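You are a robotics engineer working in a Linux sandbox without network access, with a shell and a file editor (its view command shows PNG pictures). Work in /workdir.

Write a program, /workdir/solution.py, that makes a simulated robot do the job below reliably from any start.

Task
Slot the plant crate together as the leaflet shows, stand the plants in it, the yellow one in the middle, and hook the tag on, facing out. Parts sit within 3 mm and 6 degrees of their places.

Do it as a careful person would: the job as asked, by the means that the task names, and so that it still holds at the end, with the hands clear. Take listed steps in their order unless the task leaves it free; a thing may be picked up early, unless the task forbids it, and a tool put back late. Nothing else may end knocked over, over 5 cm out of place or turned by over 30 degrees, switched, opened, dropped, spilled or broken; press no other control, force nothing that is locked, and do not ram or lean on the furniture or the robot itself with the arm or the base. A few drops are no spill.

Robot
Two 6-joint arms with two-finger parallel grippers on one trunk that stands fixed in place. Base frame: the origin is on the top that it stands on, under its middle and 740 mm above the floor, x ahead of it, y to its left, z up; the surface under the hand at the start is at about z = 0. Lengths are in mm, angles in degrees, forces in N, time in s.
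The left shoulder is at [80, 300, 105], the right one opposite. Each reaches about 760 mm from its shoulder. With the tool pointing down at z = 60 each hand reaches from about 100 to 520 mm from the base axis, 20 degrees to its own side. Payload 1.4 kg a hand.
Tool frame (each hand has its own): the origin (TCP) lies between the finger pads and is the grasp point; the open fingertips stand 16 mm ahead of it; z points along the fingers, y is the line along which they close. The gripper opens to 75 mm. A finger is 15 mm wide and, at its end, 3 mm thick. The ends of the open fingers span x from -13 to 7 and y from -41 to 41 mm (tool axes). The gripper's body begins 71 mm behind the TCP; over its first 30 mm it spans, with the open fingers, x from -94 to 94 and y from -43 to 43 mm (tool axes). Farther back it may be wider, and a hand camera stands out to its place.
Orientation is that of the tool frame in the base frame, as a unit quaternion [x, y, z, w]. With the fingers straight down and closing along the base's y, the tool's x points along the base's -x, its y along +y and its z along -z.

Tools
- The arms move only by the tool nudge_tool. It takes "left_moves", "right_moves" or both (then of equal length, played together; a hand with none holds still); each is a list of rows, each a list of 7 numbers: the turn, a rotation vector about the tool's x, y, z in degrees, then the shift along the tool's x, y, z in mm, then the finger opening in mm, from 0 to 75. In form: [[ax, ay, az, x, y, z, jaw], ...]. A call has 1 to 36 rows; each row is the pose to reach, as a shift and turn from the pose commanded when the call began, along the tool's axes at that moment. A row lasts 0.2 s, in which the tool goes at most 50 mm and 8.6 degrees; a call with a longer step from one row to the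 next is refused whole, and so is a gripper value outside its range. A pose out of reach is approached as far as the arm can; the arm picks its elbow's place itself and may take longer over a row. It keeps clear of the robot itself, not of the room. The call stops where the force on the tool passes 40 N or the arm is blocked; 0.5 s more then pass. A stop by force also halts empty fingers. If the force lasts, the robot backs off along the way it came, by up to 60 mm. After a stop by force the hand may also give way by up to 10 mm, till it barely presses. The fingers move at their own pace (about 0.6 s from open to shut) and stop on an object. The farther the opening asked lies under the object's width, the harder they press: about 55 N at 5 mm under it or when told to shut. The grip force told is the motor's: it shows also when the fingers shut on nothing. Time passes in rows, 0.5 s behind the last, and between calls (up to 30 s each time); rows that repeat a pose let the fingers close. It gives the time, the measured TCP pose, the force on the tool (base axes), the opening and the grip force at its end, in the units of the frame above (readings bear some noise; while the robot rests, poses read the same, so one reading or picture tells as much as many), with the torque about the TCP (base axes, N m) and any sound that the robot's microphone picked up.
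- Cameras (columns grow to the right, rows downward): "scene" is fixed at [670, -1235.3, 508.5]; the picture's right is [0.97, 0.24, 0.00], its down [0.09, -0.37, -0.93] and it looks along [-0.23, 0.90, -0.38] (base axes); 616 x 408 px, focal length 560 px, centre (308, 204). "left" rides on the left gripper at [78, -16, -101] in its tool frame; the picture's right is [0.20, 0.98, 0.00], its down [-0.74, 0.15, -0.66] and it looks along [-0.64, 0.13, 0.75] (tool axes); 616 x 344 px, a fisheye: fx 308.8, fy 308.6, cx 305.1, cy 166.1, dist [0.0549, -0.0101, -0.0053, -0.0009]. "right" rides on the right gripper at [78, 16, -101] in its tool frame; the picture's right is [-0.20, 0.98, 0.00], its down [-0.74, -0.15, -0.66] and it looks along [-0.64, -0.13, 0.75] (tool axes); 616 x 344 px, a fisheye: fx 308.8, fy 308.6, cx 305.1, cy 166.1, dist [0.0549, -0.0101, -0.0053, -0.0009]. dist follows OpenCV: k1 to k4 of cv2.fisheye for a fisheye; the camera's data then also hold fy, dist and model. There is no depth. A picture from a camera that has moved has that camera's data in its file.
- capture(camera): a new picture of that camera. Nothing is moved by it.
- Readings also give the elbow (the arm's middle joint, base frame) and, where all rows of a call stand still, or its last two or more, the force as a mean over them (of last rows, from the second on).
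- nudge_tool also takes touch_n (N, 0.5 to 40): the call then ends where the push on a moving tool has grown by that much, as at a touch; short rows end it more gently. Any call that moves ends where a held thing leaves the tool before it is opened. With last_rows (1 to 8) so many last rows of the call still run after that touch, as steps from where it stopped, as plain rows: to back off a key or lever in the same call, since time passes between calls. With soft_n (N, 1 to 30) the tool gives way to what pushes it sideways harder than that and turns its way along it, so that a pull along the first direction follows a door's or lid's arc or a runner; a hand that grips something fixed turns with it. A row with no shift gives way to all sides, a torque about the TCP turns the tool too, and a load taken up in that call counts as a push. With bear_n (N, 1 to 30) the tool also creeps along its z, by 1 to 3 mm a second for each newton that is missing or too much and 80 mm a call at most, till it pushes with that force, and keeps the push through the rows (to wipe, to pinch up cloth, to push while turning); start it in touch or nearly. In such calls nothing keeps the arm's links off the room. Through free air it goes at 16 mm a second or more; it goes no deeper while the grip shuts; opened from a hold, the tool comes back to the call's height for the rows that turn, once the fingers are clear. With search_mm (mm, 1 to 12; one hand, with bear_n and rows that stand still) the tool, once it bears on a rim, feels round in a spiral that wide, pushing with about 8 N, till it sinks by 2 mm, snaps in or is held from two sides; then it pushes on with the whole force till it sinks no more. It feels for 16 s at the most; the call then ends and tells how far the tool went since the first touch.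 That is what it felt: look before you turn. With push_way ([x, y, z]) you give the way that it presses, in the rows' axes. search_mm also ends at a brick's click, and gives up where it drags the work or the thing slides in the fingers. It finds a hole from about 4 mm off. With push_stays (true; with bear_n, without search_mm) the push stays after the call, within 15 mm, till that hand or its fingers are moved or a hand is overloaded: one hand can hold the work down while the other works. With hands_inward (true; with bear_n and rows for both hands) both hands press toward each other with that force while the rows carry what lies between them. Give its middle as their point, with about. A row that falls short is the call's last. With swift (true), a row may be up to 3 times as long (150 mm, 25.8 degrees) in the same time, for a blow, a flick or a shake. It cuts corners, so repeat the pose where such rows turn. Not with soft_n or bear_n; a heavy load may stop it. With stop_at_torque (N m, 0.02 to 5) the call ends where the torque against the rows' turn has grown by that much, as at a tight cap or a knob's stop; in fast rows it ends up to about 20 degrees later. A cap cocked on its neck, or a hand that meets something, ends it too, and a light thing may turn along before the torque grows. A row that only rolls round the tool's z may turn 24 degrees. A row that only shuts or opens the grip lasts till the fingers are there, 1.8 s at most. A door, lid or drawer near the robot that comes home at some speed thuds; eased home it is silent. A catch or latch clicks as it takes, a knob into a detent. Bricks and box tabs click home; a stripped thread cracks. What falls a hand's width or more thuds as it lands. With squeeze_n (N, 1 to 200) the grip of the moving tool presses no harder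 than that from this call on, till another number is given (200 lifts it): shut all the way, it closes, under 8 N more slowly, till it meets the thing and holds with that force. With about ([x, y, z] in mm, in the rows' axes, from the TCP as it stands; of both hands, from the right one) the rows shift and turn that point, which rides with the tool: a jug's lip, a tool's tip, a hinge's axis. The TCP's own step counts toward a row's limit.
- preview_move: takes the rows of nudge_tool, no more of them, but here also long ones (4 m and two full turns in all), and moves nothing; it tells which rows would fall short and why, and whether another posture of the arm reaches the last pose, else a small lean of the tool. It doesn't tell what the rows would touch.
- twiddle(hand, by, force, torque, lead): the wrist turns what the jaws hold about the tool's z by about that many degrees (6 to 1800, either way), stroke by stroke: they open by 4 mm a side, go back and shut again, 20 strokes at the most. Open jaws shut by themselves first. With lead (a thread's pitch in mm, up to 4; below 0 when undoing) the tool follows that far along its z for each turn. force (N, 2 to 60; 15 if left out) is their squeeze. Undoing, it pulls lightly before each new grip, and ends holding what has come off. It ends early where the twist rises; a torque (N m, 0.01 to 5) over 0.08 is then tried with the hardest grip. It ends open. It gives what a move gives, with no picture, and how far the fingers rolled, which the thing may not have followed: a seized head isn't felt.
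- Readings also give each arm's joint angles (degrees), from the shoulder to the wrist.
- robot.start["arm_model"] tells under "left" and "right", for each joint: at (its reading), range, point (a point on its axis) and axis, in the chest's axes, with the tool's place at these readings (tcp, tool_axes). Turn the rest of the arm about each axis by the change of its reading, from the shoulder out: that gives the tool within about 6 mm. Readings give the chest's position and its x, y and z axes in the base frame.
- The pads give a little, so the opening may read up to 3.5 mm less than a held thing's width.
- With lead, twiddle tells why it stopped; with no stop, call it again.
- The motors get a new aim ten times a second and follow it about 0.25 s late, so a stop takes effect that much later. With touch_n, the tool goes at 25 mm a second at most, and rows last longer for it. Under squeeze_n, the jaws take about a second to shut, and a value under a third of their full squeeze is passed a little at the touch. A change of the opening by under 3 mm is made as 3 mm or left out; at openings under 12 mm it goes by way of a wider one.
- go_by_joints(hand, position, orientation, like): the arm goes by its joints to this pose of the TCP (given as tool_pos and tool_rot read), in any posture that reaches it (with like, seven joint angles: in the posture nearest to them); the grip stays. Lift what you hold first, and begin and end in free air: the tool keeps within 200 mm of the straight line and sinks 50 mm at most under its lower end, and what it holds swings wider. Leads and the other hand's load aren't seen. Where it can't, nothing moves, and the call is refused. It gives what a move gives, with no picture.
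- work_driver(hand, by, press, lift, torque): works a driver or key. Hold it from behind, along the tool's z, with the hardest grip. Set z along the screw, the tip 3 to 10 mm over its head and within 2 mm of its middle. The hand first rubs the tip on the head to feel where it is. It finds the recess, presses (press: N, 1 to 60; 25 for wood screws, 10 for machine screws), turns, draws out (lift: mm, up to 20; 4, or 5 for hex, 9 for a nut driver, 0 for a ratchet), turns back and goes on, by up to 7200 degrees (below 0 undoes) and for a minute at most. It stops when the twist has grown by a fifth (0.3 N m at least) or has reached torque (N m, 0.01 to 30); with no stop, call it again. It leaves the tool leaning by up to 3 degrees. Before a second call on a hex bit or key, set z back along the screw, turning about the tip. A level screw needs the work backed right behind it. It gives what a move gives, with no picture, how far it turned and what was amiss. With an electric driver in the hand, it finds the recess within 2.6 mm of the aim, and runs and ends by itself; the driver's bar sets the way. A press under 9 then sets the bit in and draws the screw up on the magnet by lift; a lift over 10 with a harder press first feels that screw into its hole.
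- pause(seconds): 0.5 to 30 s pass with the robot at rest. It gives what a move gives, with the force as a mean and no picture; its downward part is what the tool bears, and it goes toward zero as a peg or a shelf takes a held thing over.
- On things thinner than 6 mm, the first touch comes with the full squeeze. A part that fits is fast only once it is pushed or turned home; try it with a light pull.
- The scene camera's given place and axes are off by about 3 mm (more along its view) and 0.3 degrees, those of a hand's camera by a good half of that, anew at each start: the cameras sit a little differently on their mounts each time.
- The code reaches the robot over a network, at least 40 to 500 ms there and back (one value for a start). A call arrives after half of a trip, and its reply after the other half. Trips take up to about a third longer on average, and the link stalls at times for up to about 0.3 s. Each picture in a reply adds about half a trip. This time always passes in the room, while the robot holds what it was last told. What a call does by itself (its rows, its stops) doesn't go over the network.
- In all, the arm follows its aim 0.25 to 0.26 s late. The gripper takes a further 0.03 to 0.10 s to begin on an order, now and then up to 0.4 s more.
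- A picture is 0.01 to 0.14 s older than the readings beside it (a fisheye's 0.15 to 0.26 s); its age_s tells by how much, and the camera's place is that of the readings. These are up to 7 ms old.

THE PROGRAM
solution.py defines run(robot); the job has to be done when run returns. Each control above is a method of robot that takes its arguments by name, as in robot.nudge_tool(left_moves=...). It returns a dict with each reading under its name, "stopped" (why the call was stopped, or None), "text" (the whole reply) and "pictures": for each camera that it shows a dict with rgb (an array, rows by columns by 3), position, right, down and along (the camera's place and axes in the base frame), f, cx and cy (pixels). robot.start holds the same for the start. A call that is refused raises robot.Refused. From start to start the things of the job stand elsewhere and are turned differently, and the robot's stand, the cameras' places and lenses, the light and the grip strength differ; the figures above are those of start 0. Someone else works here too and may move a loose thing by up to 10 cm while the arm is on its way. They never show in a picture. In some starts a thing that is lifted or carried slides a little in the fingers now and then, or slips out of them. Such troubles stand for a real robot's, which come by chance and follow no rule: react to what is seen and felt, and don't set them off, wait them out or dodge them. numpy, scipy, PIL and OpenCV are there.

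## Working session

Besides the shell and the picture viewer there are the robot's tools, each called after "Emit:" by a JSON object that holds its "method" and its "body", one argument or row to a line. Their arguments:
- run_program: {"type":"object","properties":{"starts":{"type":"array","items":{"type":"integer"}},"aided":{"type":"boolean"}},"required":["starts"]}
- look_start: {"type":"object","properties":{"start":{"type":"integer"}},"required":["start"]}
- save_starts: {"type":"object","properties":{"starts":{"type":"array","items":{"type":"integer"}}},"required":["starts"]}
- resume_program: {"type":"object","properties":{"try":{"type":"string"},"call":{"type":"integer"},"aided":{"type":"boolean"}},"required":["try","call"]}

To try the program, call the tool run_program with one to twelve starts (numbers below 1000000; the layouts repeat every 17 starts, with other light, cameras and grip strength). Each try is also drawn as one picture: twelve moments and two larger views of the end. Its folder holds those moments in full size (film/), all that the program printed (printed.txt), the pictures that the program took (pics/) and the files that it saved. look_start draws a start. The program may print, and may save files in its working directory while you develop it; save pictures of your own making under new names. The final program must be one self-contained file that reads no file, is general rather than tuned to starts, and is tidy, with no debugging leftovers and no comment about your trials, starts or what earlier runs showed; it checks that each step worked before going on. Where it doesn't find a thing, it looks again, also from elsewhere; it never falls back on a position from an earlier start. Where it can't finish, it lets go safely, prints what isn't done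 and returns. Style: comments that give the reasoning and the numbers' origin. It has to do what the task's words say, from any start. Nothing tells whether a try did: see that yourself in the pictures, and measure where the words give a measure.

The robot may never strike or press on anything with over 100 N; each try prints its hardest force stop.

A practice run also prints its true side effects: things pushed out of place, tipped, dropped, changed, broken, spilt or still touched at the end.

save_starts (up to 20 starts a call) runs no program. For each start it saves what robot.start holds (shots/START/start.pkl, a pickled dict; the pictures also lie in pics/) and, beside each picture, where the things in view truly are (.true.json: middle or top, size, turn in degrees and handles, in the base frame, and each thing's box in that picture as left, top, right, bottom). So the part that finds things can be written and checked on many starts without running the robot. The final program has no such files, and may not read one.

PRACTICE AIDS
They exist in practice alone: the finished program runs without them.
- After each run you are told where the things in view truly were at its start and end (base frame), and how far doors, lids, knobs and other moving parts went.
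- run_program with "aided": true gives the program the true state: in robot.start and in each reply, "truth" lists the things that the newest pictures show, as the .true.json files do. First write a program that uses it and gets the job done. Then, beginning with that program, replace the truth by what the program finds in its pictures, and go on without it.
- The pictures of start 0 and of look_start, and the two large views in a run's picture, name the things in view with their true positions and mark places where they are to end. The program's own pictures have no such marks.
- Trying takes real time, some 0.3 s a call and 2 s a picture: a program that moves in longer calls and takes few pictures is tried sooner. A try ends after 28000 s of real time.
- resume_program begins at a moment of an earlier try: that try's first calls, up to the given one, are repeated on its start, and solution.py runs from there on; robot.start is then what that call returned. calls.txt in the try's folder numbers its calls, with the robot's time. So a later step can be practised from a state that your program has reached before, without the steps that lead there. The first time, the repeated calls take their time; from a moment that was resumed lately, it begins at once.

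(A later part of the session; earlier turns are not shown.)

Emit:
{"method": "look_start", "body": {
  "start": 1
}}

```text
time: 0.0
left_tool_pos: [398.5, 296.4, 116.8]
left_tool_rot: [-0.001, 1.0, -0.003, -0.004]
left_contact_force: [1.3, -0.1, 0.2]
left_moment: [-0.04, 0.02, -0.02]
left_width: 75.1
left_gripper_force: 0.0
left_joint angles: [0.4, 25.2, 0.0, 75.6, 79.7, 89.7, 0.4]
left_elbow: [193.0, 299.0, 344.0]
right_tool_pos: [398.0, -296.4, 121.9]
right_tool_rot: [-0.001, 1.0, 0.002, -0.011]
right_contact_force: [-0.4, 0.1, 0.4]
right_moment: [0.0, -0.02, -0.01]
right_width: 75.1
right_gripper_force: 0.2
right_joint angles: [0.4, 26.0, 0.0, 73.5, 81.8, 89.8, 0.4]
right_elbow: [196.0, -299.0, 342.0]
chest position: [0.2, -0.0, 105.1]
chest axes: [[1.0, 0.0, 0.0], [0.0, 1.0, 0.0], [0.0, 0.0, 1.0]]
pictures: runs/002_start1/pics/000_scene.png, runs/002_start1/pics/000_right.png, runs/002_start1/pics/000_left.png
```

```bash
cd /workdir; mkdir -p v; python3 - <<'E'
import cv2, numpy as np
ims=[cv2.imread(f'shots/{i}/pics/000_scene.png') for i in range(17)]
for k,(a,b) in enumerate([(0,6),(6,12),(12,17)]):
    s=ims[a:b]
    while len(s)<6: s.append(np.zeros_like(ims[0]))
    cv2.imwrite(f'v/m{k}.png',np.vstack([np.hstack(s[0:3]),np.hstack(s[3:6])]))
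im=ims[0]
cv2.imwrite('v/a.png',cv2.resize(im[70:380,160:560],None,fx=4,fy=4,interpolation=cv2.INTER_CUBIC))
E
```

```text
(no output)
```

View /workdir/v/a.png

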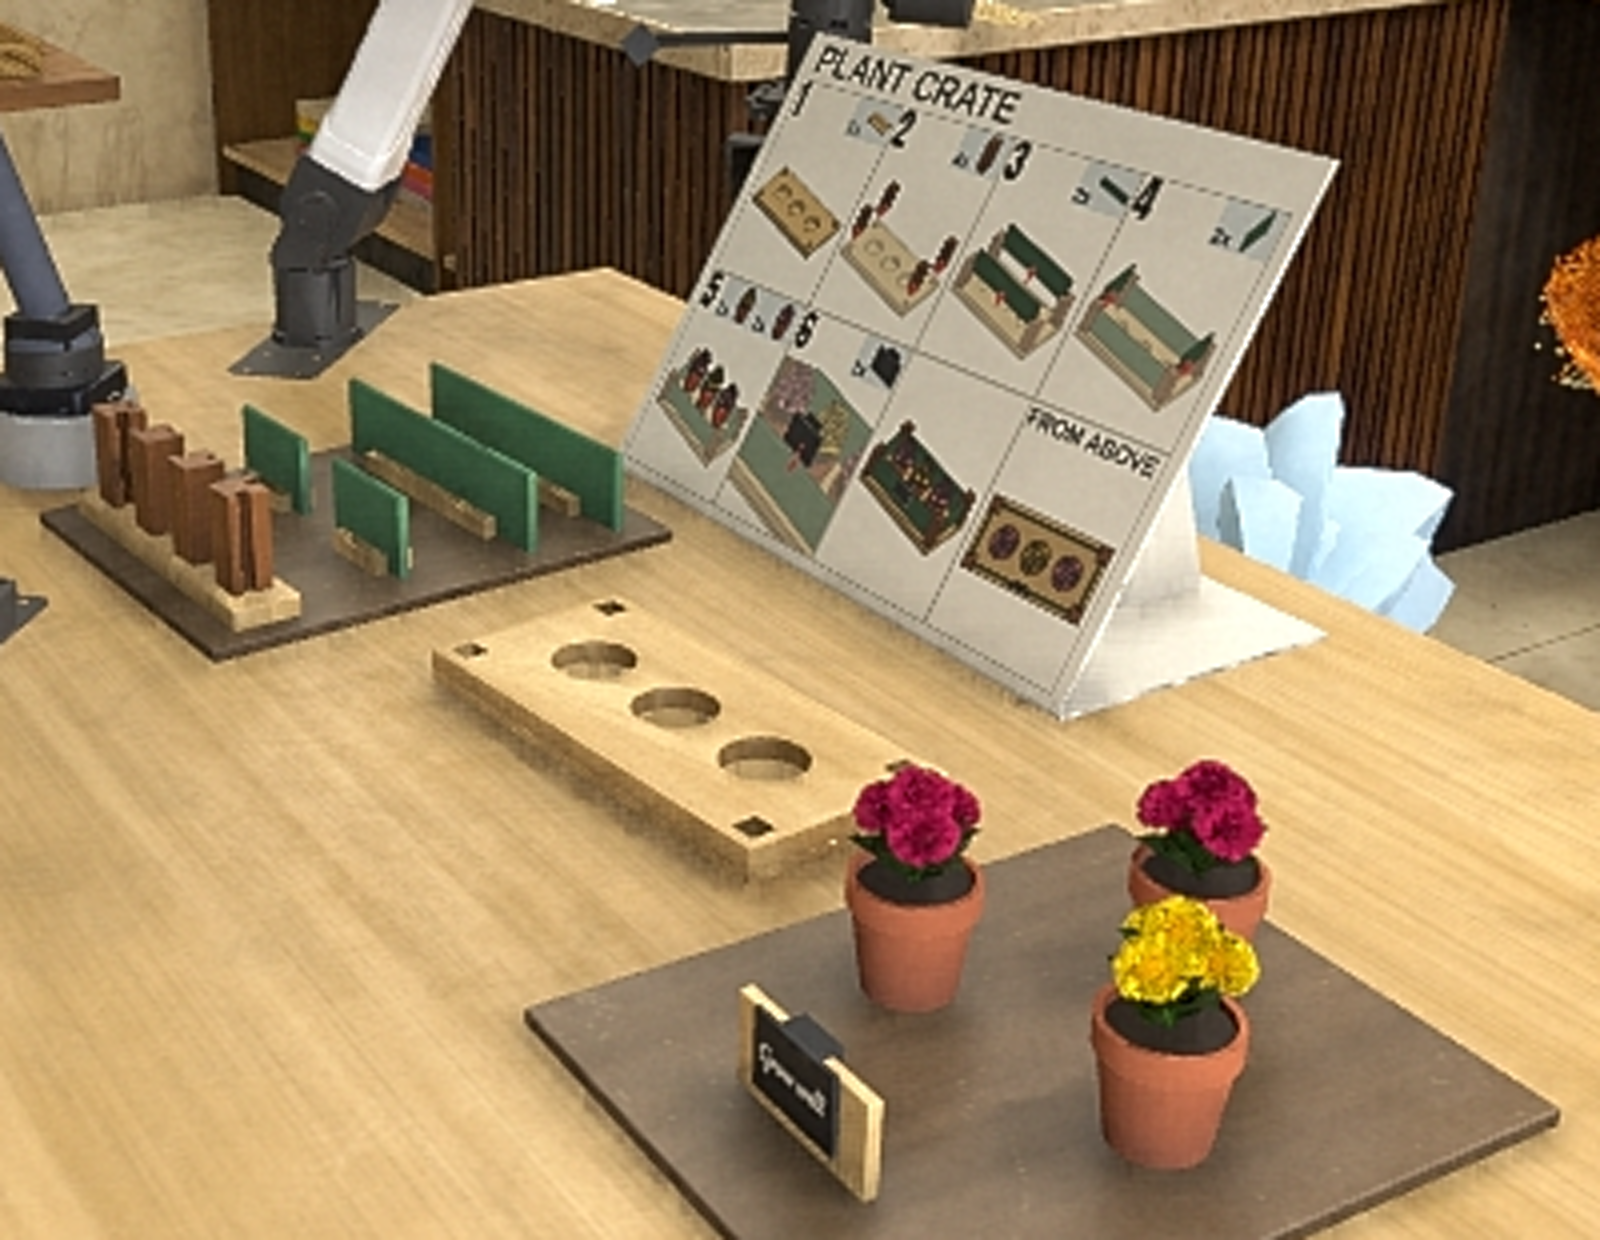

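View /workdir/v/m0.png

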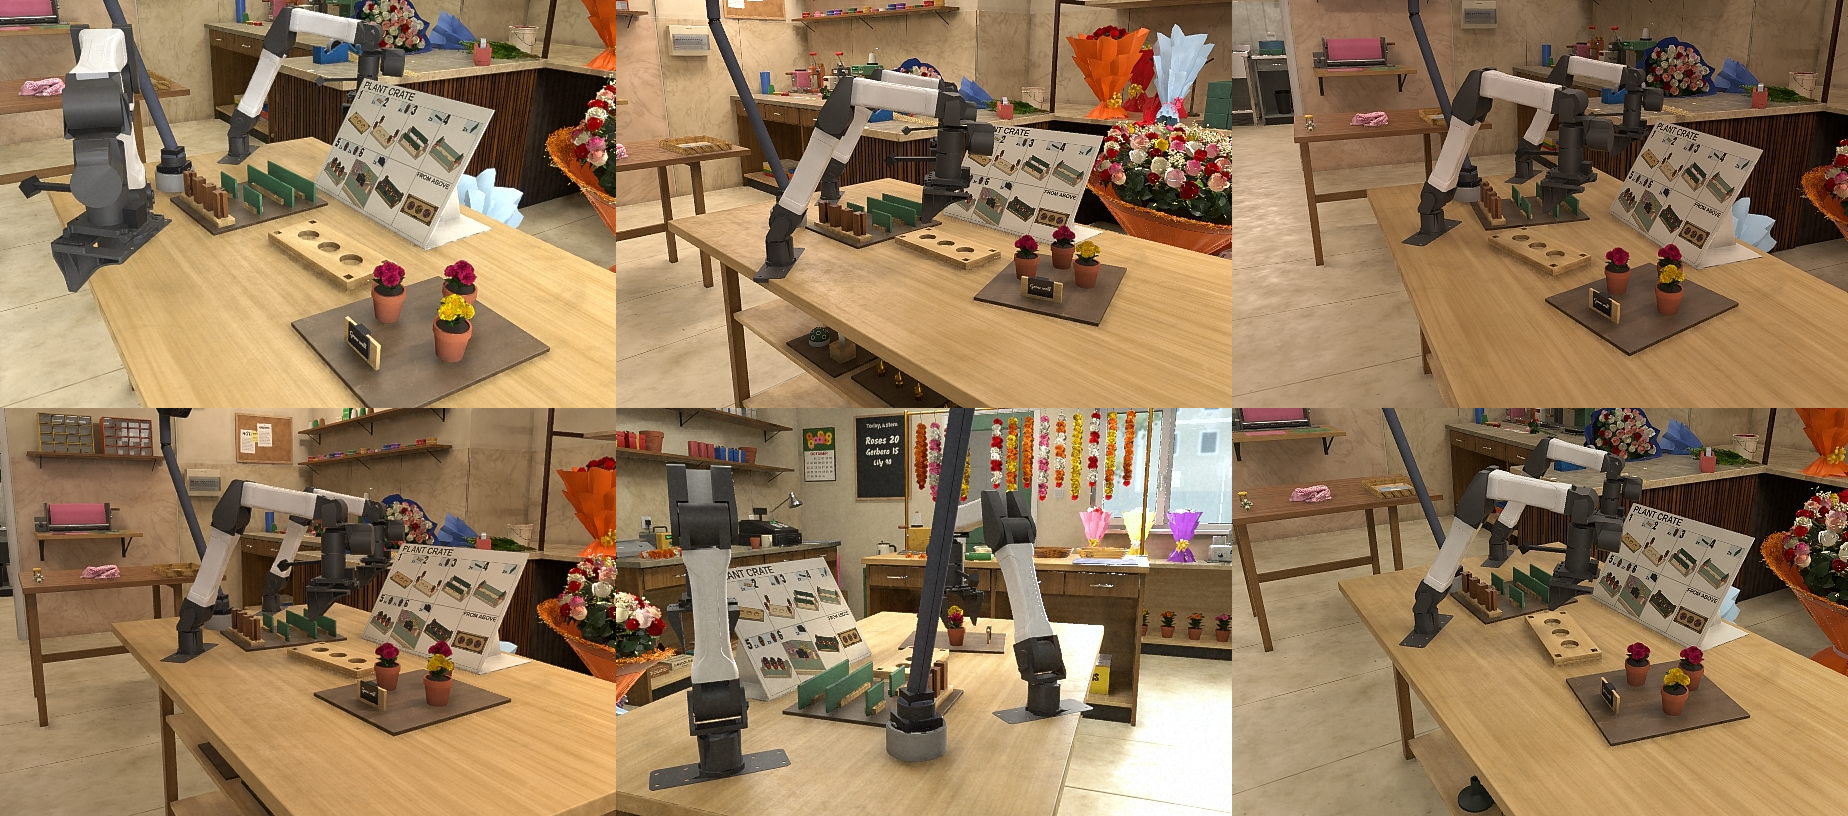

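View /workdir/v/m1.png

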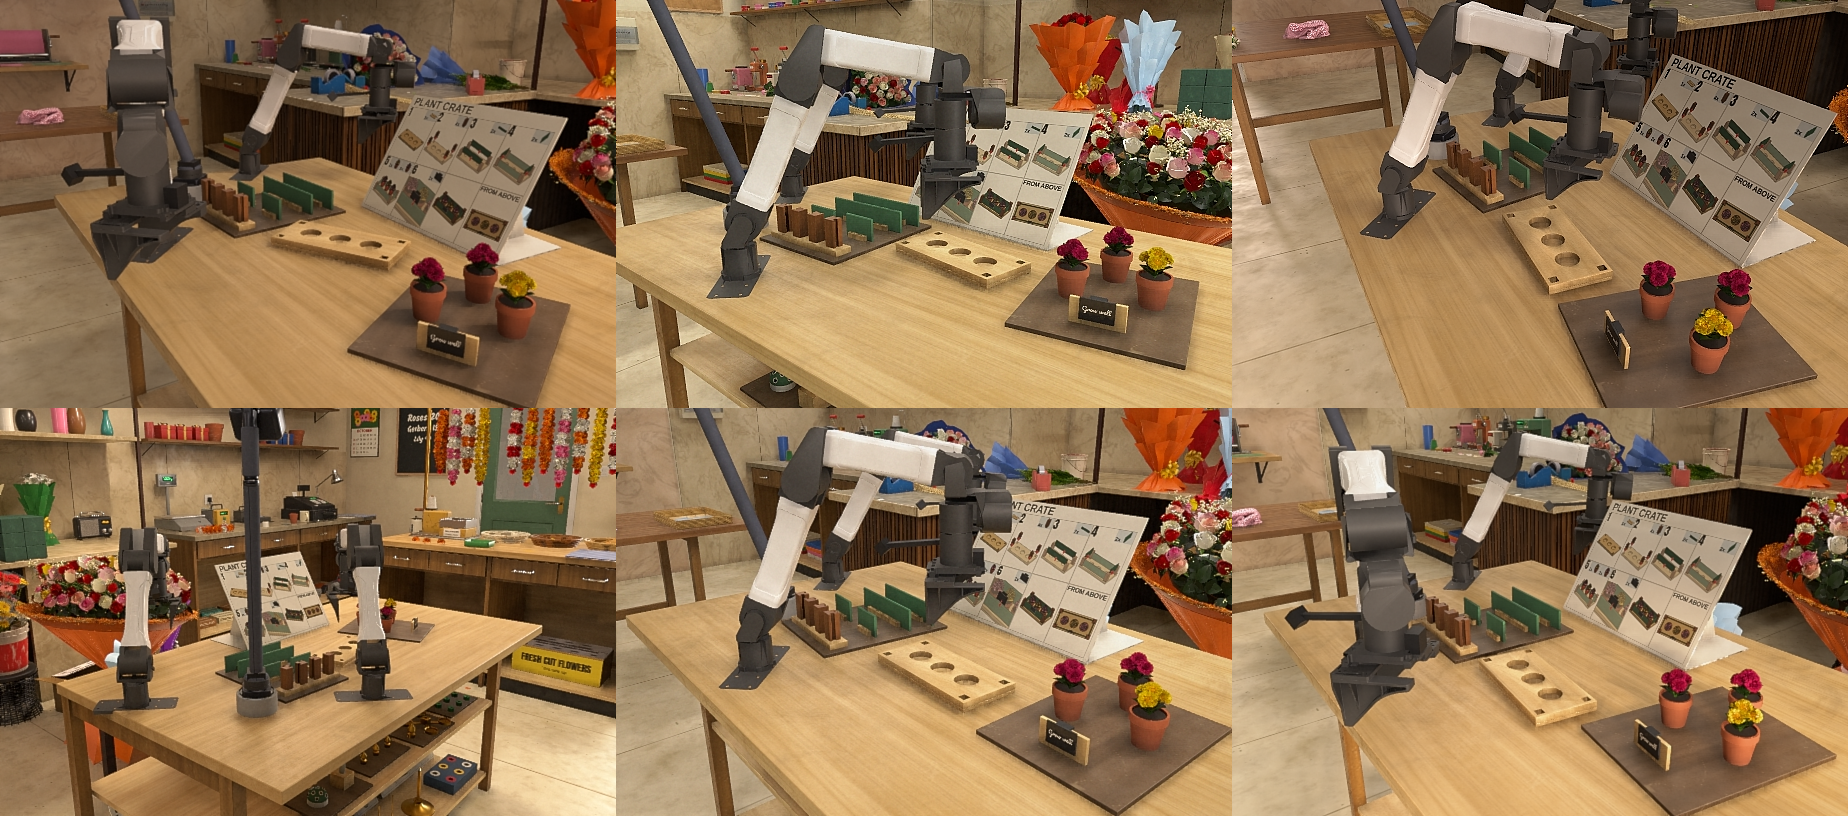

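View /workdir/v/m2.png

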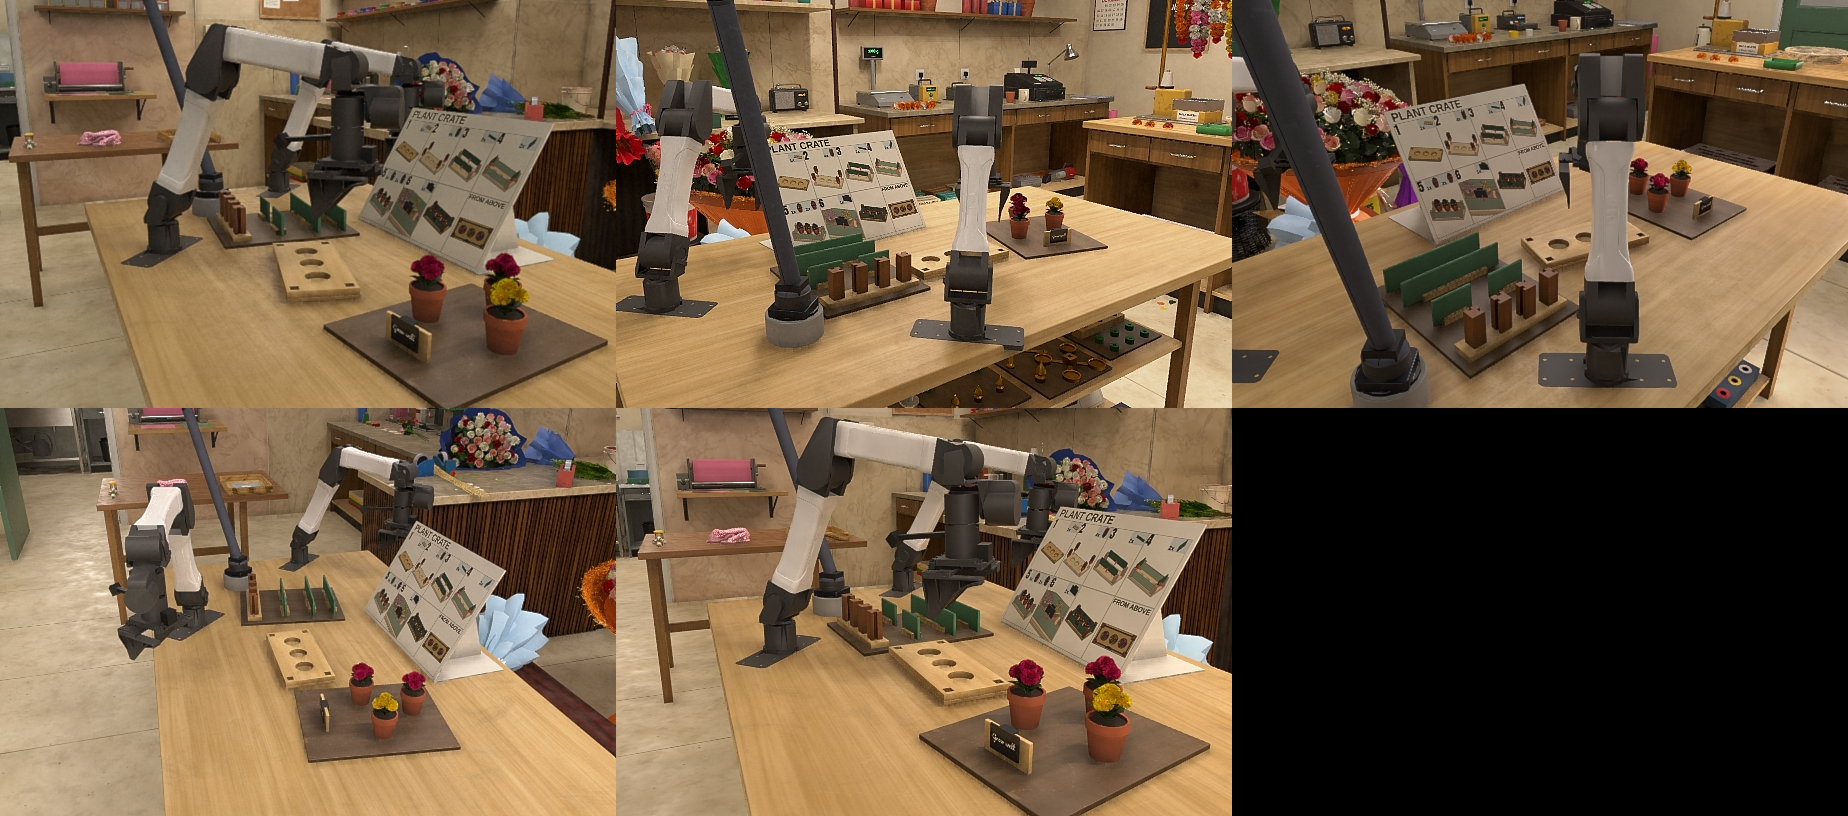

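```bash
cd /workdir; ls -R runs; python3 - <<'E'
import cv2, numpy as np
im=cv2.imread('runs/002_start1/pics/000_scene.png')
a=cv2.resize(im,None,fx=2,fy=2,interpolation=cv2.INTER_CUBIC)
r=cv2.imread('runs/002_start1/pics/000_right.png')
b=cv2.resize(r,None,fx=2,fy=2,interpolation=cv2.INTER_CUBIC)
cv2.imwrite('v/a.png',np.vstack([a,b]))
E
```

```text
runs:
002_start1

runs/002_start1:
pics

runs/002_start1/pics:
000_left.json
000_left.png
000_right.json
000_right.png
000_scene.json
000_scene.png
```

View /workdir/v/a.png

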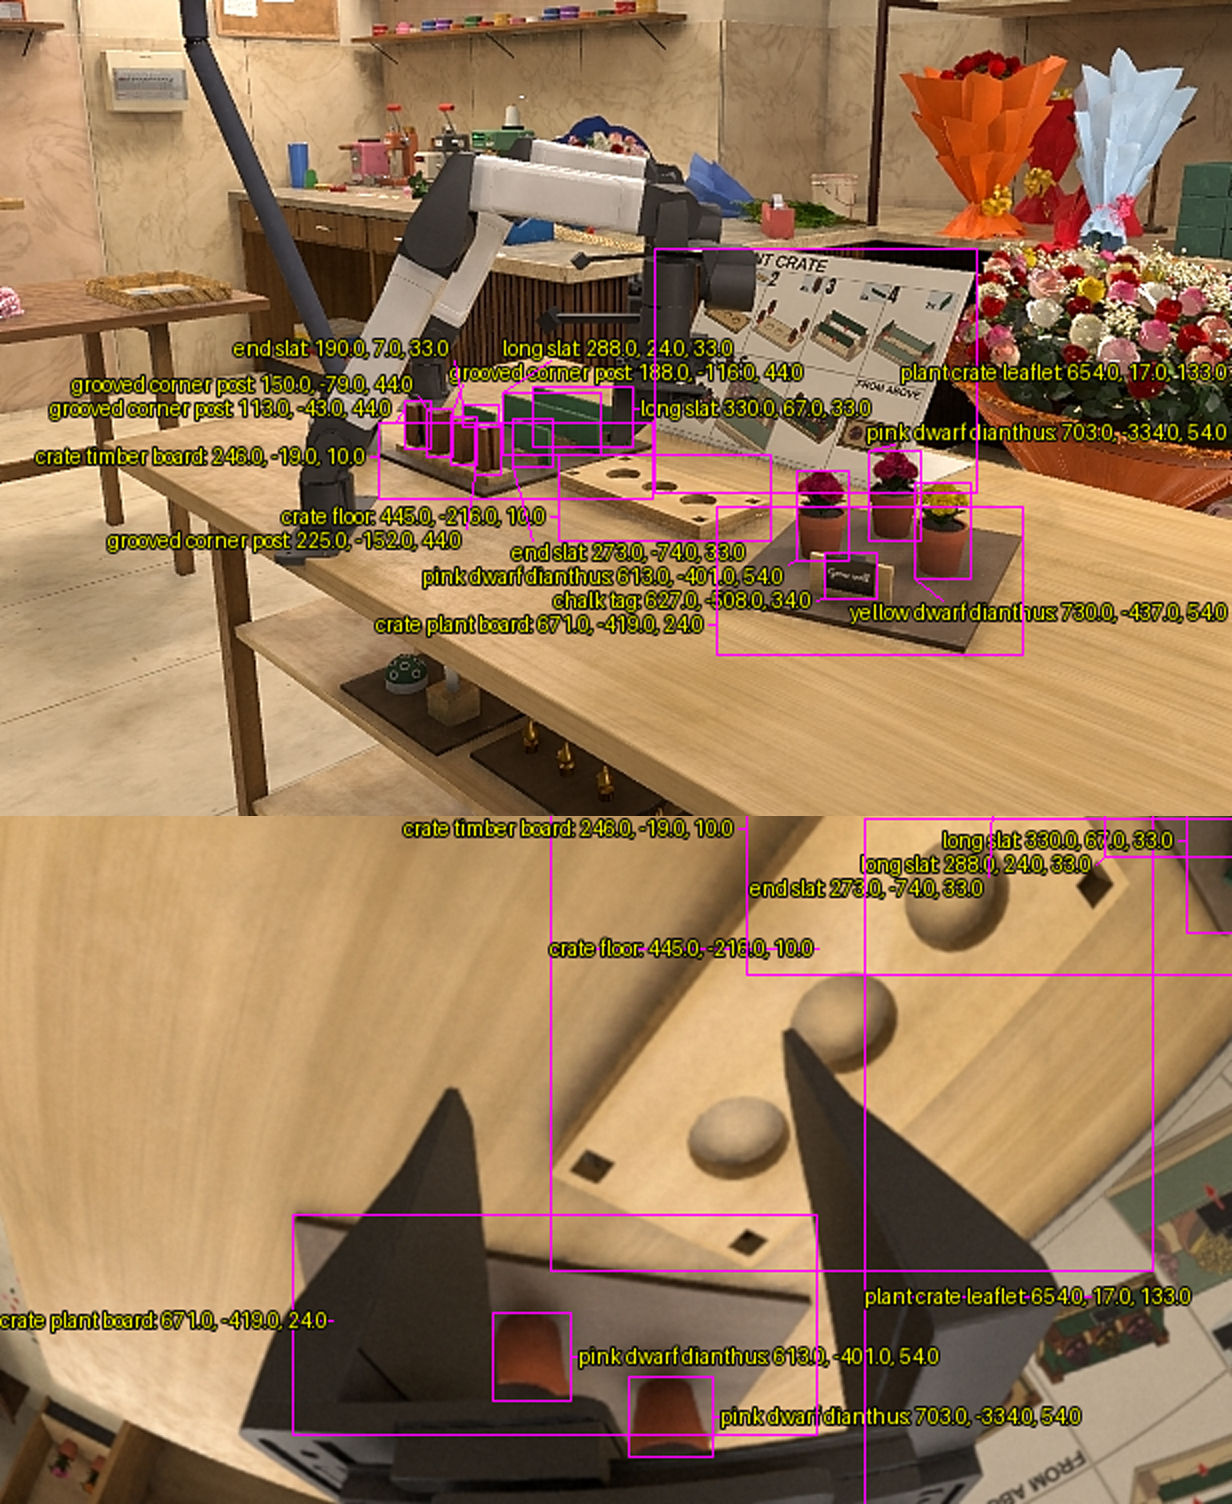

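```bash
cd /workdir; mkdir -p dev; cat > dev/kin.py <<'E'
import numpy as np, pickle
from scipy.spatial.transform import Rotation as Rot
from scipy.optimize import least_squares
class Arm:
    def __init__(s, start, side):
        m=start['arm_model'][side]
        s.idx=[0,1,3,4,5,6]
        s.at=np.array(m['at'])[s.idx]; s.rng=np.array(m['range'])[s.idx]
        ch=np.array(start['chest position'])
        s.pt=np.array(m['point'])[s.idx]+ch; s.ax=np.array(m['axis'])[s.idx]
        s.ax/=np.linalg.norm(s.ax,axis=1)[:,None]
        s.tcp=np.array(m['tcp'])+ch; s.R0=Rot.from_matrix(np.array(m['tool_axes']).T).as_matrix()
    def fk(s,q,full=False):
        R=np.eye(3); t=np.zeros(3); pts=[]; axs=[]
        for i in range(6):
            pts.append(R@s.pt[i]+t); axs.append(R@s.ax[i])
            Ri=Rot.from_rotvec(s.ax[i]*np.radians(q[i]-s.at[i])).as_matrix()
            t=t+R@(s.pt[i]-Ri@s.pt[i]); R=R@Ri
        if full: return R@s.tcp+t, R@s.R0, np.array(pts), np.array(axs)
        return R@s.tcp+t, R@s.R0
    def ik(s,p,R,q0=None,lim=True):
        q=np.array(s.at if q0 is None else q0,float)
        for it in range(60):
            pp,RR,pts,axs=s.fk(q,True)
            e=np.r_[p-pp,200*Rot.from_matrix(R@RR.T).as_rotvec()]
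            if np.linalg.norm(e)<0.02: break
            J=np.vstack([np.cross(axs,pp-pts).T,200*axs.T])
            d=np.degrees(np.linalg.solve(J.T@J+25*np.eye(6),J.T@e))
            d*=min(1,20/np.abs(d).max())
            q=q+d
            if lim: q=np.clip(q,s.rng[:,0],s.rng[:,1])
        return q,np.linalg.norm(e)
def toolR(az,tilt,roll=0):
    # az: heading, tilt from straight down toward heading
    R0=np.diag([-1.,1,-1])
    return Rot.from_euler('z',az,degrees=True).as_matrix()@Rot.from_euler('y',-tilt,degrees=True).as_matrix()@R0@Rot.from_euler('z',roll,degrees=True).as_matrix()
E
python3 - <<'E'
import sys; sys.path.insert(0,'dev')
from kin import *
np.set_printoptions(precision=1,suppress=True,linewidth=200)
s=pickle.load(open('shots/1/start.pkl','rb'))
A=Arm(s,'right')
print(A.pt,A.ax,A.tcp,A.R0)
for z in [40,70,120,170,220,280]:
  for tilt in [-20,0,10,20,30,45,60,75,90]:
    ok=[]
    q=None
    for r in range(60,820,20):
        q1,e=A.ik(np.array([60+r,-300,z]),toolR(0,tilt),q)
        if e<0.5: ok.append(r); q=q1
    print(z,tilt,(ok[0],ok[-1]) if ok else None)
E
```

```text
[[  60.2 -300.    64.2]
 [  80.2 -299.8  105.1]
 [ 195.8 -299.   342.5]
 [ 447.3 -297.1  361.4]
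 [ 485.3 -296.8  286.5]
 [ 445.  -297.   252.1]] [[ 0.  0.  1.]
 [-0.  1.  0.]
 [-0.  1.  0.]
 [-0.  1.  0.]
 [-1. -0.  0.]
 [-0.  0. -1.]] [ 398.2 -296.5  122. ] [[-1. -0. -0.]
 [-0.  1.  0.]
 [ 0.  0. -1.]]
40 -20 (60, 320)
40 0 (60, 440)
40 10 (60, 500)
40 20 (60, 540)
40 30 (60, 580)
40 45 (120, 640)
40 60 (200, 700)
40 75 (320, 740)
40 90 (480, 760)
70 -20 (60, 300)
70 0 (60, 420)
70 10 (60, 480)
70 20 (60, 520)
70 30 (60, 580)
70 45 (100, 640)
70 60 (180, 700)
70 75 (300, 740)
70 90 (420, 760)
120 -20 (120, 180)
120 0 (60, 380)
120 10 (60, 440)
120 20 (60, 500)
120 30 (60, 540)
120 45 (60, 620)
120 60 (140, 680)
120 75 (220, 740)
120 90 (340, 760)
170 -20 None
170 0 (160, 280)
170 10 (120, 400)
170 20 (80, 460)
170 30 (60, 520)
170 45 (60, 600)
170 60 (80, 660)
170 75 (180, 720)
170 90 (240, 760)
220 -20 None
220 0 None
220 10 None
220 20 (140, 400)
220 30 (100, 480)
220 45 (60, 560)
220 60 (60, 640)
220 75 (120, 700)
220 90 (200, 740)
280 -20 None
280 0 None
280 10 None
280 20 None
280 30 (180, 400)
280 45 (100, 500)
280 60 (60, 600)
280 75 (60, 660)
280 90 (140, 720)
```

```bash
cd /workdir; cat > dev/cam.py <<'E'
import numpy as np, cv2, json
class Cam:
    def __init__(s,d):
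        s.p=np.array(d['position'],float)
        R=np.array([d['right'],d['down'],d['along']],float).T
        u,_,vt=np.linalg.svd(R); s.R=u@vt
        s.f=d['f']; s.fy=d.get('fy',d['f']); s.cx=d['cx']; s.cy=d['cy']; s.k=np.array(d['dist']) if 'dist' in d else None
    def proj(s,P):
        c=(np.atleast_2d(P)-s.p)@s.R
        if s.k is None: return np.c_[s.cx+s.f*c[:,0]/c[:,2], s.cy+s.fy*c[:,1]/c[:,2]]
        r=np.hypot(c[:,0],c[:,1])+1e-12; th=np.arctan2(r,c[:,2]); t2=th*th
        td=th*(1+t2*(s.k[0]+t2*(s.k[1]+t2*(s.k[2]+t2*s.k[3]))))
        return np.c_[s.cx+s.f*td*c[:,0]/r, s.cy+s.fy*td*c[:,1]/r]
E
python3 - <<'E'
import sys; sys.path.insert(0,'dev')
from kin import *; from cam import *
outs=[]
for i in [7,0,10]:
    s=pickle.load(open(f'shots/{i}/start.pkl','rb'))
    c=Cam(s['pictures']['scene']); im=s['pictures']['scene']['rgb'][:,:,::-1]
    p=np.array(s['right_tool_pos']); R=Rot.from_quat(s['right_tool_rot']).as_matrix()
    u=c.proj(p+R@np.array([0,0,-110]))[0].astype(int)
    x0=max(0,u[0]-90); y0=max(0,u[1]-120); K=3.4
    big=cv2.resize(im[y0:y0+240,x0:x0+180],None,fx=K,fy=K,interpolation=cv2.INTER_CUBIC)
    def pt(P,col):
        v=(c.proj(p+R@np.array(P,float))[0]-[x0,y0])*K
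        cv2.circle(big,tuple(v.astype(int)),4,col,-1)
    pt([0,0,0],(0,0,255)); pt([78,16,-101],(255,0,255))
    for a in(-1,1):
        pt([a*94,0,-71],(0,255,255)); pt([0,a*94,-71],(0,255,0))
    outs.append(big)
cv2.imwrite('v/a.png',np.hstack(outs))
E
```

```text
(no output)
```

View /workdir/v/a.png

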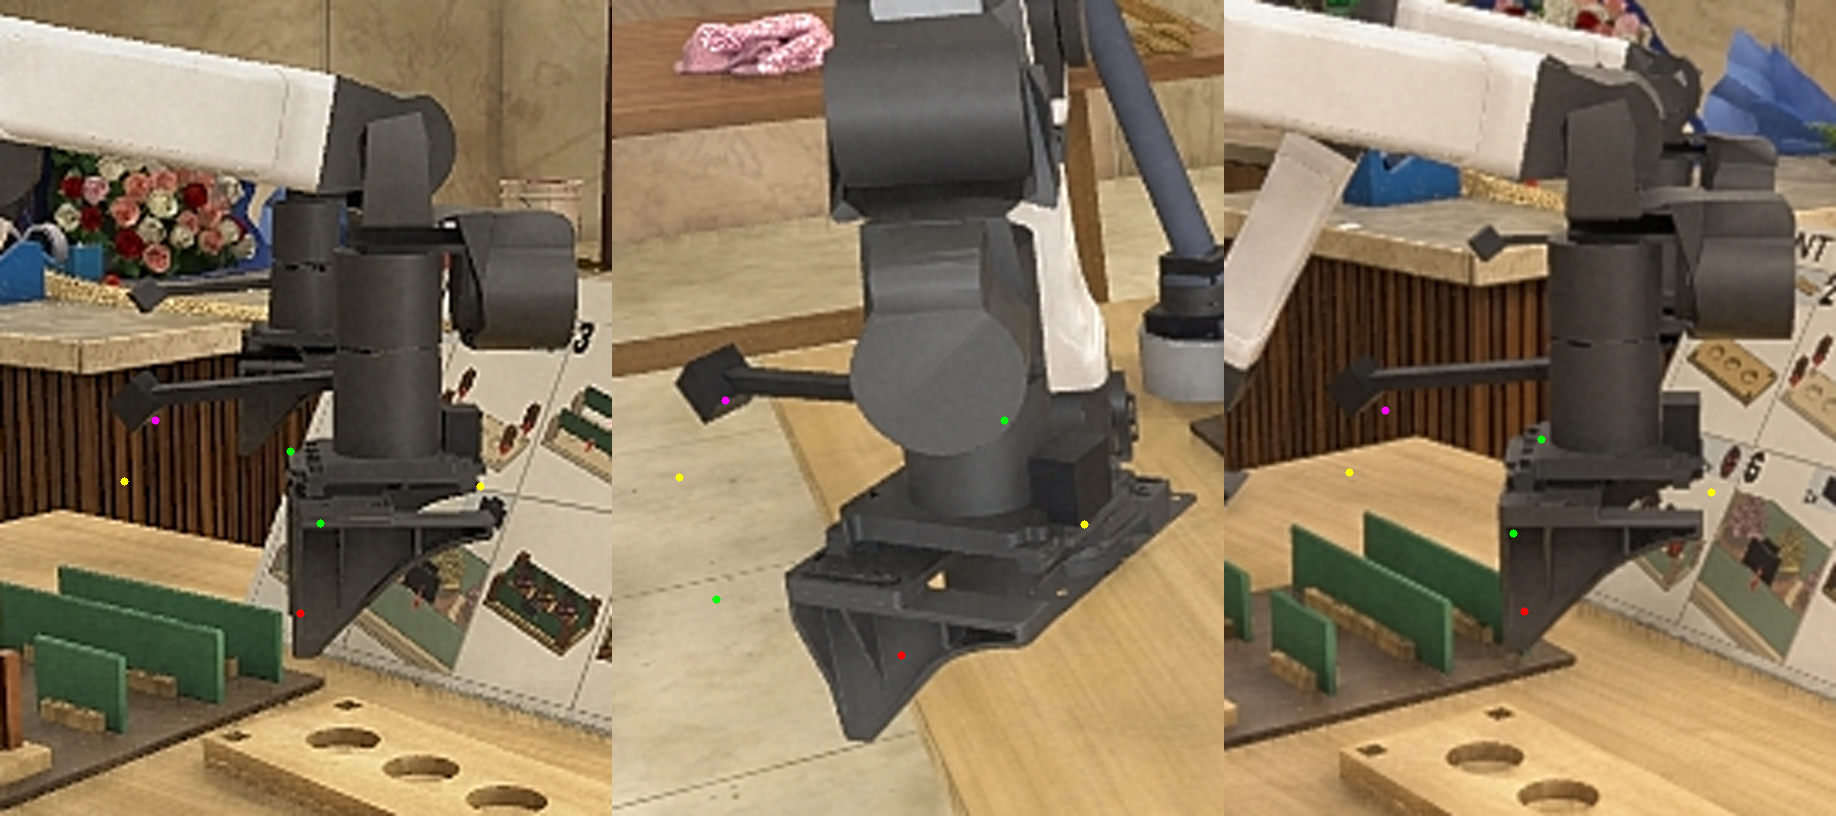

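```bash
cd /workdir; cat > solution.py <<'E'
import numpy as np, time, os, sys
from scipy.spatial.transform import Rotation as Rot
def toolR(az,tilt,roll=0):
    R0=np.diag([-1.,1,-1])
    return Rot.from_euler('z',az,degrees=True).as_matrix()@Rot.from_euler('y',-tilt,degrees=True).as_matrix()@R0@Rot.from_euler('z',roll,degrees=True).as_matrix()
def run(robot):
    print(os.getcwd(), os.listdir('.'), os.path.exists('/workdir/dev/kin.py'), [m for m in dir(robot) if not m.startswith('_')])
    print(robot.start.keys())
    print(robot.start.get('truth'))
    def go(p,az,tilt,roll=0,pic=True):
        t=time.time()
        try:
            r=robot.go_by_joints(hand='right',position=list(map(float,p)),orientation=Rot.from_matrix(toolR(az,tilt,roll)).as_quat().tolist())
        except robot.Refused as e:
            print('refused',p,az,tilt,e); return
        print('GO',p,az,tilt,time.time()-t); print(r['text'])
        if pic:
            t=time.time(); r=robot.capture(camera='right'); print('cap',time.time()-t, r['text'], r.keys())
    go([330,-330,200],0,30)
    t=time.time()
    r=robot.nudge_tool(right_moves=[[0,0,0,0,0,-10,75],[0,0,0,0,0,-20,75]])
    print('nudge',time.time()-t,r['text'],r['pictures'].keys(), r.keys())
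    r=robot.preview_move(right_moves=[[0,0,0,0,0,-10,75],[0,0,0,0,0,600,75]])
    print(r)
    go([400,-150,230],45,45)
    go([430,-110,250],45,45)
    go([500,-190,250],45,45)
    go([370,-50,250],45,45)
    go([430,-200,180],45,35)
    go([230,-150,170],45,20)
    go([190,-130,130],45,10)
    go([170,-90,130],45,10)
    go([250,-200,130],-10,10)
    go([300,-100,150],-10,10)
    go([440,-280,150],-39,20)
    go([440,-280,90],-39,10)
    go([540,-460,180],-25,45)
    go([520,-560,130],-35,40)
    go([500,-560,80],-35,30)
    go([540,-620,100],20,30)
    robot.capture(camera='scene')
E
```

```text
(no output)
```

Emit:
{"method": "run_program", "body": {
  "starts": [0],
  "aided": true
}}

```text
start 0: the program ran to its end; ended at 27 s after 36 calls; force stops 0; side effects: none; picture: runs/003_start0/film.png
truly, at the start (base frame, mm): crate floor middle [467.0, -282.0, 10.0], turned -39.0 degrees; grooved corner post middle [91.0, -97.0, 44.0], turned -41.0 degrees; grooved corner post middle [130.0, -131.0, 44.0], turned 49.0 degrees; grooved corner post middle [169.0, -165.0, 44.0], turned 49.0 degrees; grooved corner post middle [209.0, -199.0, 44.0], turned -41.0 degrees; long slat middle [301.0, 26.0, 33.0], turned -41.0 degrees; long slat middle [261.0, -19.0, 33.0], turned -41.0 degrees; end slat middle [165.0, -42.0, 33.0], turned -41.0 degrees; end slat middle [253.0, -118.0, 33.0], turned -41.0 degrees; pink dwarf dianthus middle [603.0, -474.0, 54.0], turned 44.0 degrees; yellow dwarf dianthus middle [700.0, -548.0, 54.0], turned 114.0 degrees; pink dwarf dianthus middle [710.0, -442.0, 54.0], turned -176.0 degrees; chalk tag middle [579.0, -580.0, 34.0], turned -46.0 degrees; plant crate leaflet middle [563.0, 4.0, 133.0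], turned -45.0 degrees; crate timber board middle [222.0, -65.0, 10.0], turned -41.0 degrees
truly, at the end (base frame, mm): crate floor middle [467.0, -282.0, 10.0], turned -39.0 degrees; grooved corner post middle [91.0, -97.0, 44.0], turned -41.0 degrees; grooved corner post middle [130.0, -131.0, 44.0], turned 49.0 degrees; grooved corner post middle [169.0, -165.0, 44.0], turned 49.0 degrees; grooved corner post middle [209.0, -199.0, 44.0], turned -41.0 degrees; long slat middle [301.0, 26.0, 33.0], turned -41.0 degrees; long slat middle [261.0, -19.0, 33.0], turned -41.0 degrees; end slat middle [165.0, -42.0, 33.0], turned -41.0 degrees; end slat middle [253.0, -118.0, 33.0], turned -41.0 degrees; pink dwarf dianthus middle [603.0, -474.0, 54.0], turned 44.0 degrees; yellow dwarf dianthus middle [700.0, -548.0, 54.0], turned 114.0 degrees; pink dwarf dianthus middle [710.0, -442.0, 54.0], turned -176.0 degrees; chalk tag middle [579.0, -580.0, 34.0], turned -46.0 degrees; crate plant board middle [652.0, -511.0, 24.0], turned -46.0 degrees; plant crate leaflet middle [563.0, 4.0, 133.0], turned -45.0 degrees; crate timber board middle [222.0, -65.0, 10.0], turned -41.0 degrees
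time: 22.9
left_tool_pos: [396.9, 296.2, 123.4]
left_tool_rot: [0.001, 1.0, 0.0, -0.007]
left_contact_force: [-3.3, 0.6, -2.3]
left_moment: [-0.02, -0.01, -0.04]
left_width: 74.9
left_gripper_force: 0.1
left_joint angles: [0.5, 25.3, 0.0, 74.1, 81.4, 90.0, 0.5]
left_elbow: [193.0, 299.0, 344.2]
right_tool_pos: [539.3, -460.2, 172.8]
right_tool_rot: [0.203, 0.905, -0.081, 0.366]
right_contact_force: [-6.2, 1.2, -4.0]
right_moment: [0.01, -0.04, -0.1]
right_width: 74.9
right_gripper_force: 0.0
right_joint angles: [-17.2, 22.3, 0.0, 75.2, 38.7, 95.5, 5.9]
right_elbow: [174.8, -335.9, 349.1]
chest position: [-0.1, -0.0, 105.1]
chest axes: [[1.0, 0.0, 0.0], [0.0, 1.0, 0.0], [0.0, 0.0, 1.0]]
cap 1.268951654434204 taken dict_keys(['stopped', 'text', 'taken', 'truth', 'pictures'])
GO [520, -560, 130] -35 40 0.8355002403259277
time: 24.3
left_tool_pos: [396.9, 296.6, 123.4]
left_tool_rot: [0.0, 1.0, 0.0, -0.007]
left_contact_force: [-3.0, 0.8, -1.4]
left_moment: [0.03, 0.02, 0.02]
left_width: 74.9
left_gripper_force: 0.0
left_joint angles: [0.5, 25.3, 0.0, 74.1, 81.4, 90.0, 0.5]
left_elbow: [193.0, 299.0, 344.2]
right_tool_pos: [518.8, -559.2, 128.9]
right_tool_rot: [0.285, 0.896, -0.104, 0.325]
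right_contact_force: [-2.8, 1.2, -0.5]
right_moment: [0.01, 0.07, -0.06]
right_width: 74.9
right_gripper_force: 0.1
right_joint angles: [-28.5, 30.8, 0.0, 70.7, 38.8, 94.3, 5.1]
right_elbow: [196.0, -373.9, 331.9]
chest position: [-0.1, -0.0, 105.1]
chest axes: [[1.0, 0.0, 0.0], [0.0, 1.0, 0.0], [0.0, 0.0, 1.0]]
cap 1.0070466995239258 taken dict_keys(['stopped', 'text', 'taken', 'truth', 'pictures'])
GO [500, -560, 80] -35 30 0.8256666660308838
time: 25.6
left_tool_pos: [397.2, 296.8, 123.5]
left_tool_rot: [0.0, 1.0, 0.0, -0.007]
left_contact_force: [0.1, 0.1, 0.1]
left_moment: [0.02, -0.01, 0.02]
left_width: 74.9
left_gripper_force: 0.1
left_joint angles: [0.4, 25.3, 0.0, 74.1, 81.4, 90.0, 0.5]
left_elbow: [193.0, 299.0, 344.2]
right_tool_pos: [502.1, -559.3, 83.0]
right_tool_rot: [0.292, 0.919, -0.081, 0.253]
right_contact_force: [3.6, -1.5, 0.9]
right_moment: [0.05, 0.06, -0.06]
right_width: 74.9
right_gripper_force: 0.0
right_joint angles: [-29.9, 36.1, 0.0, 69.2, 44.1, 92.8, 4.6]
right_elbow: [212.0, -386.9, 317.9]
chest position: [-0.1, -0.0, 105.1]
chest axes: [[1.0, 0.0, 0.0], [0.0, 1.0, 0.0], [0.0, 0.0, 1.0]]
cap 0.9945111274719238 taken dict_keys(['stopped', 'text', 'taken', 'truth', 'pictures'])
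refused [540, -620, 100] 20 30 it found no way there; nothing moved
```

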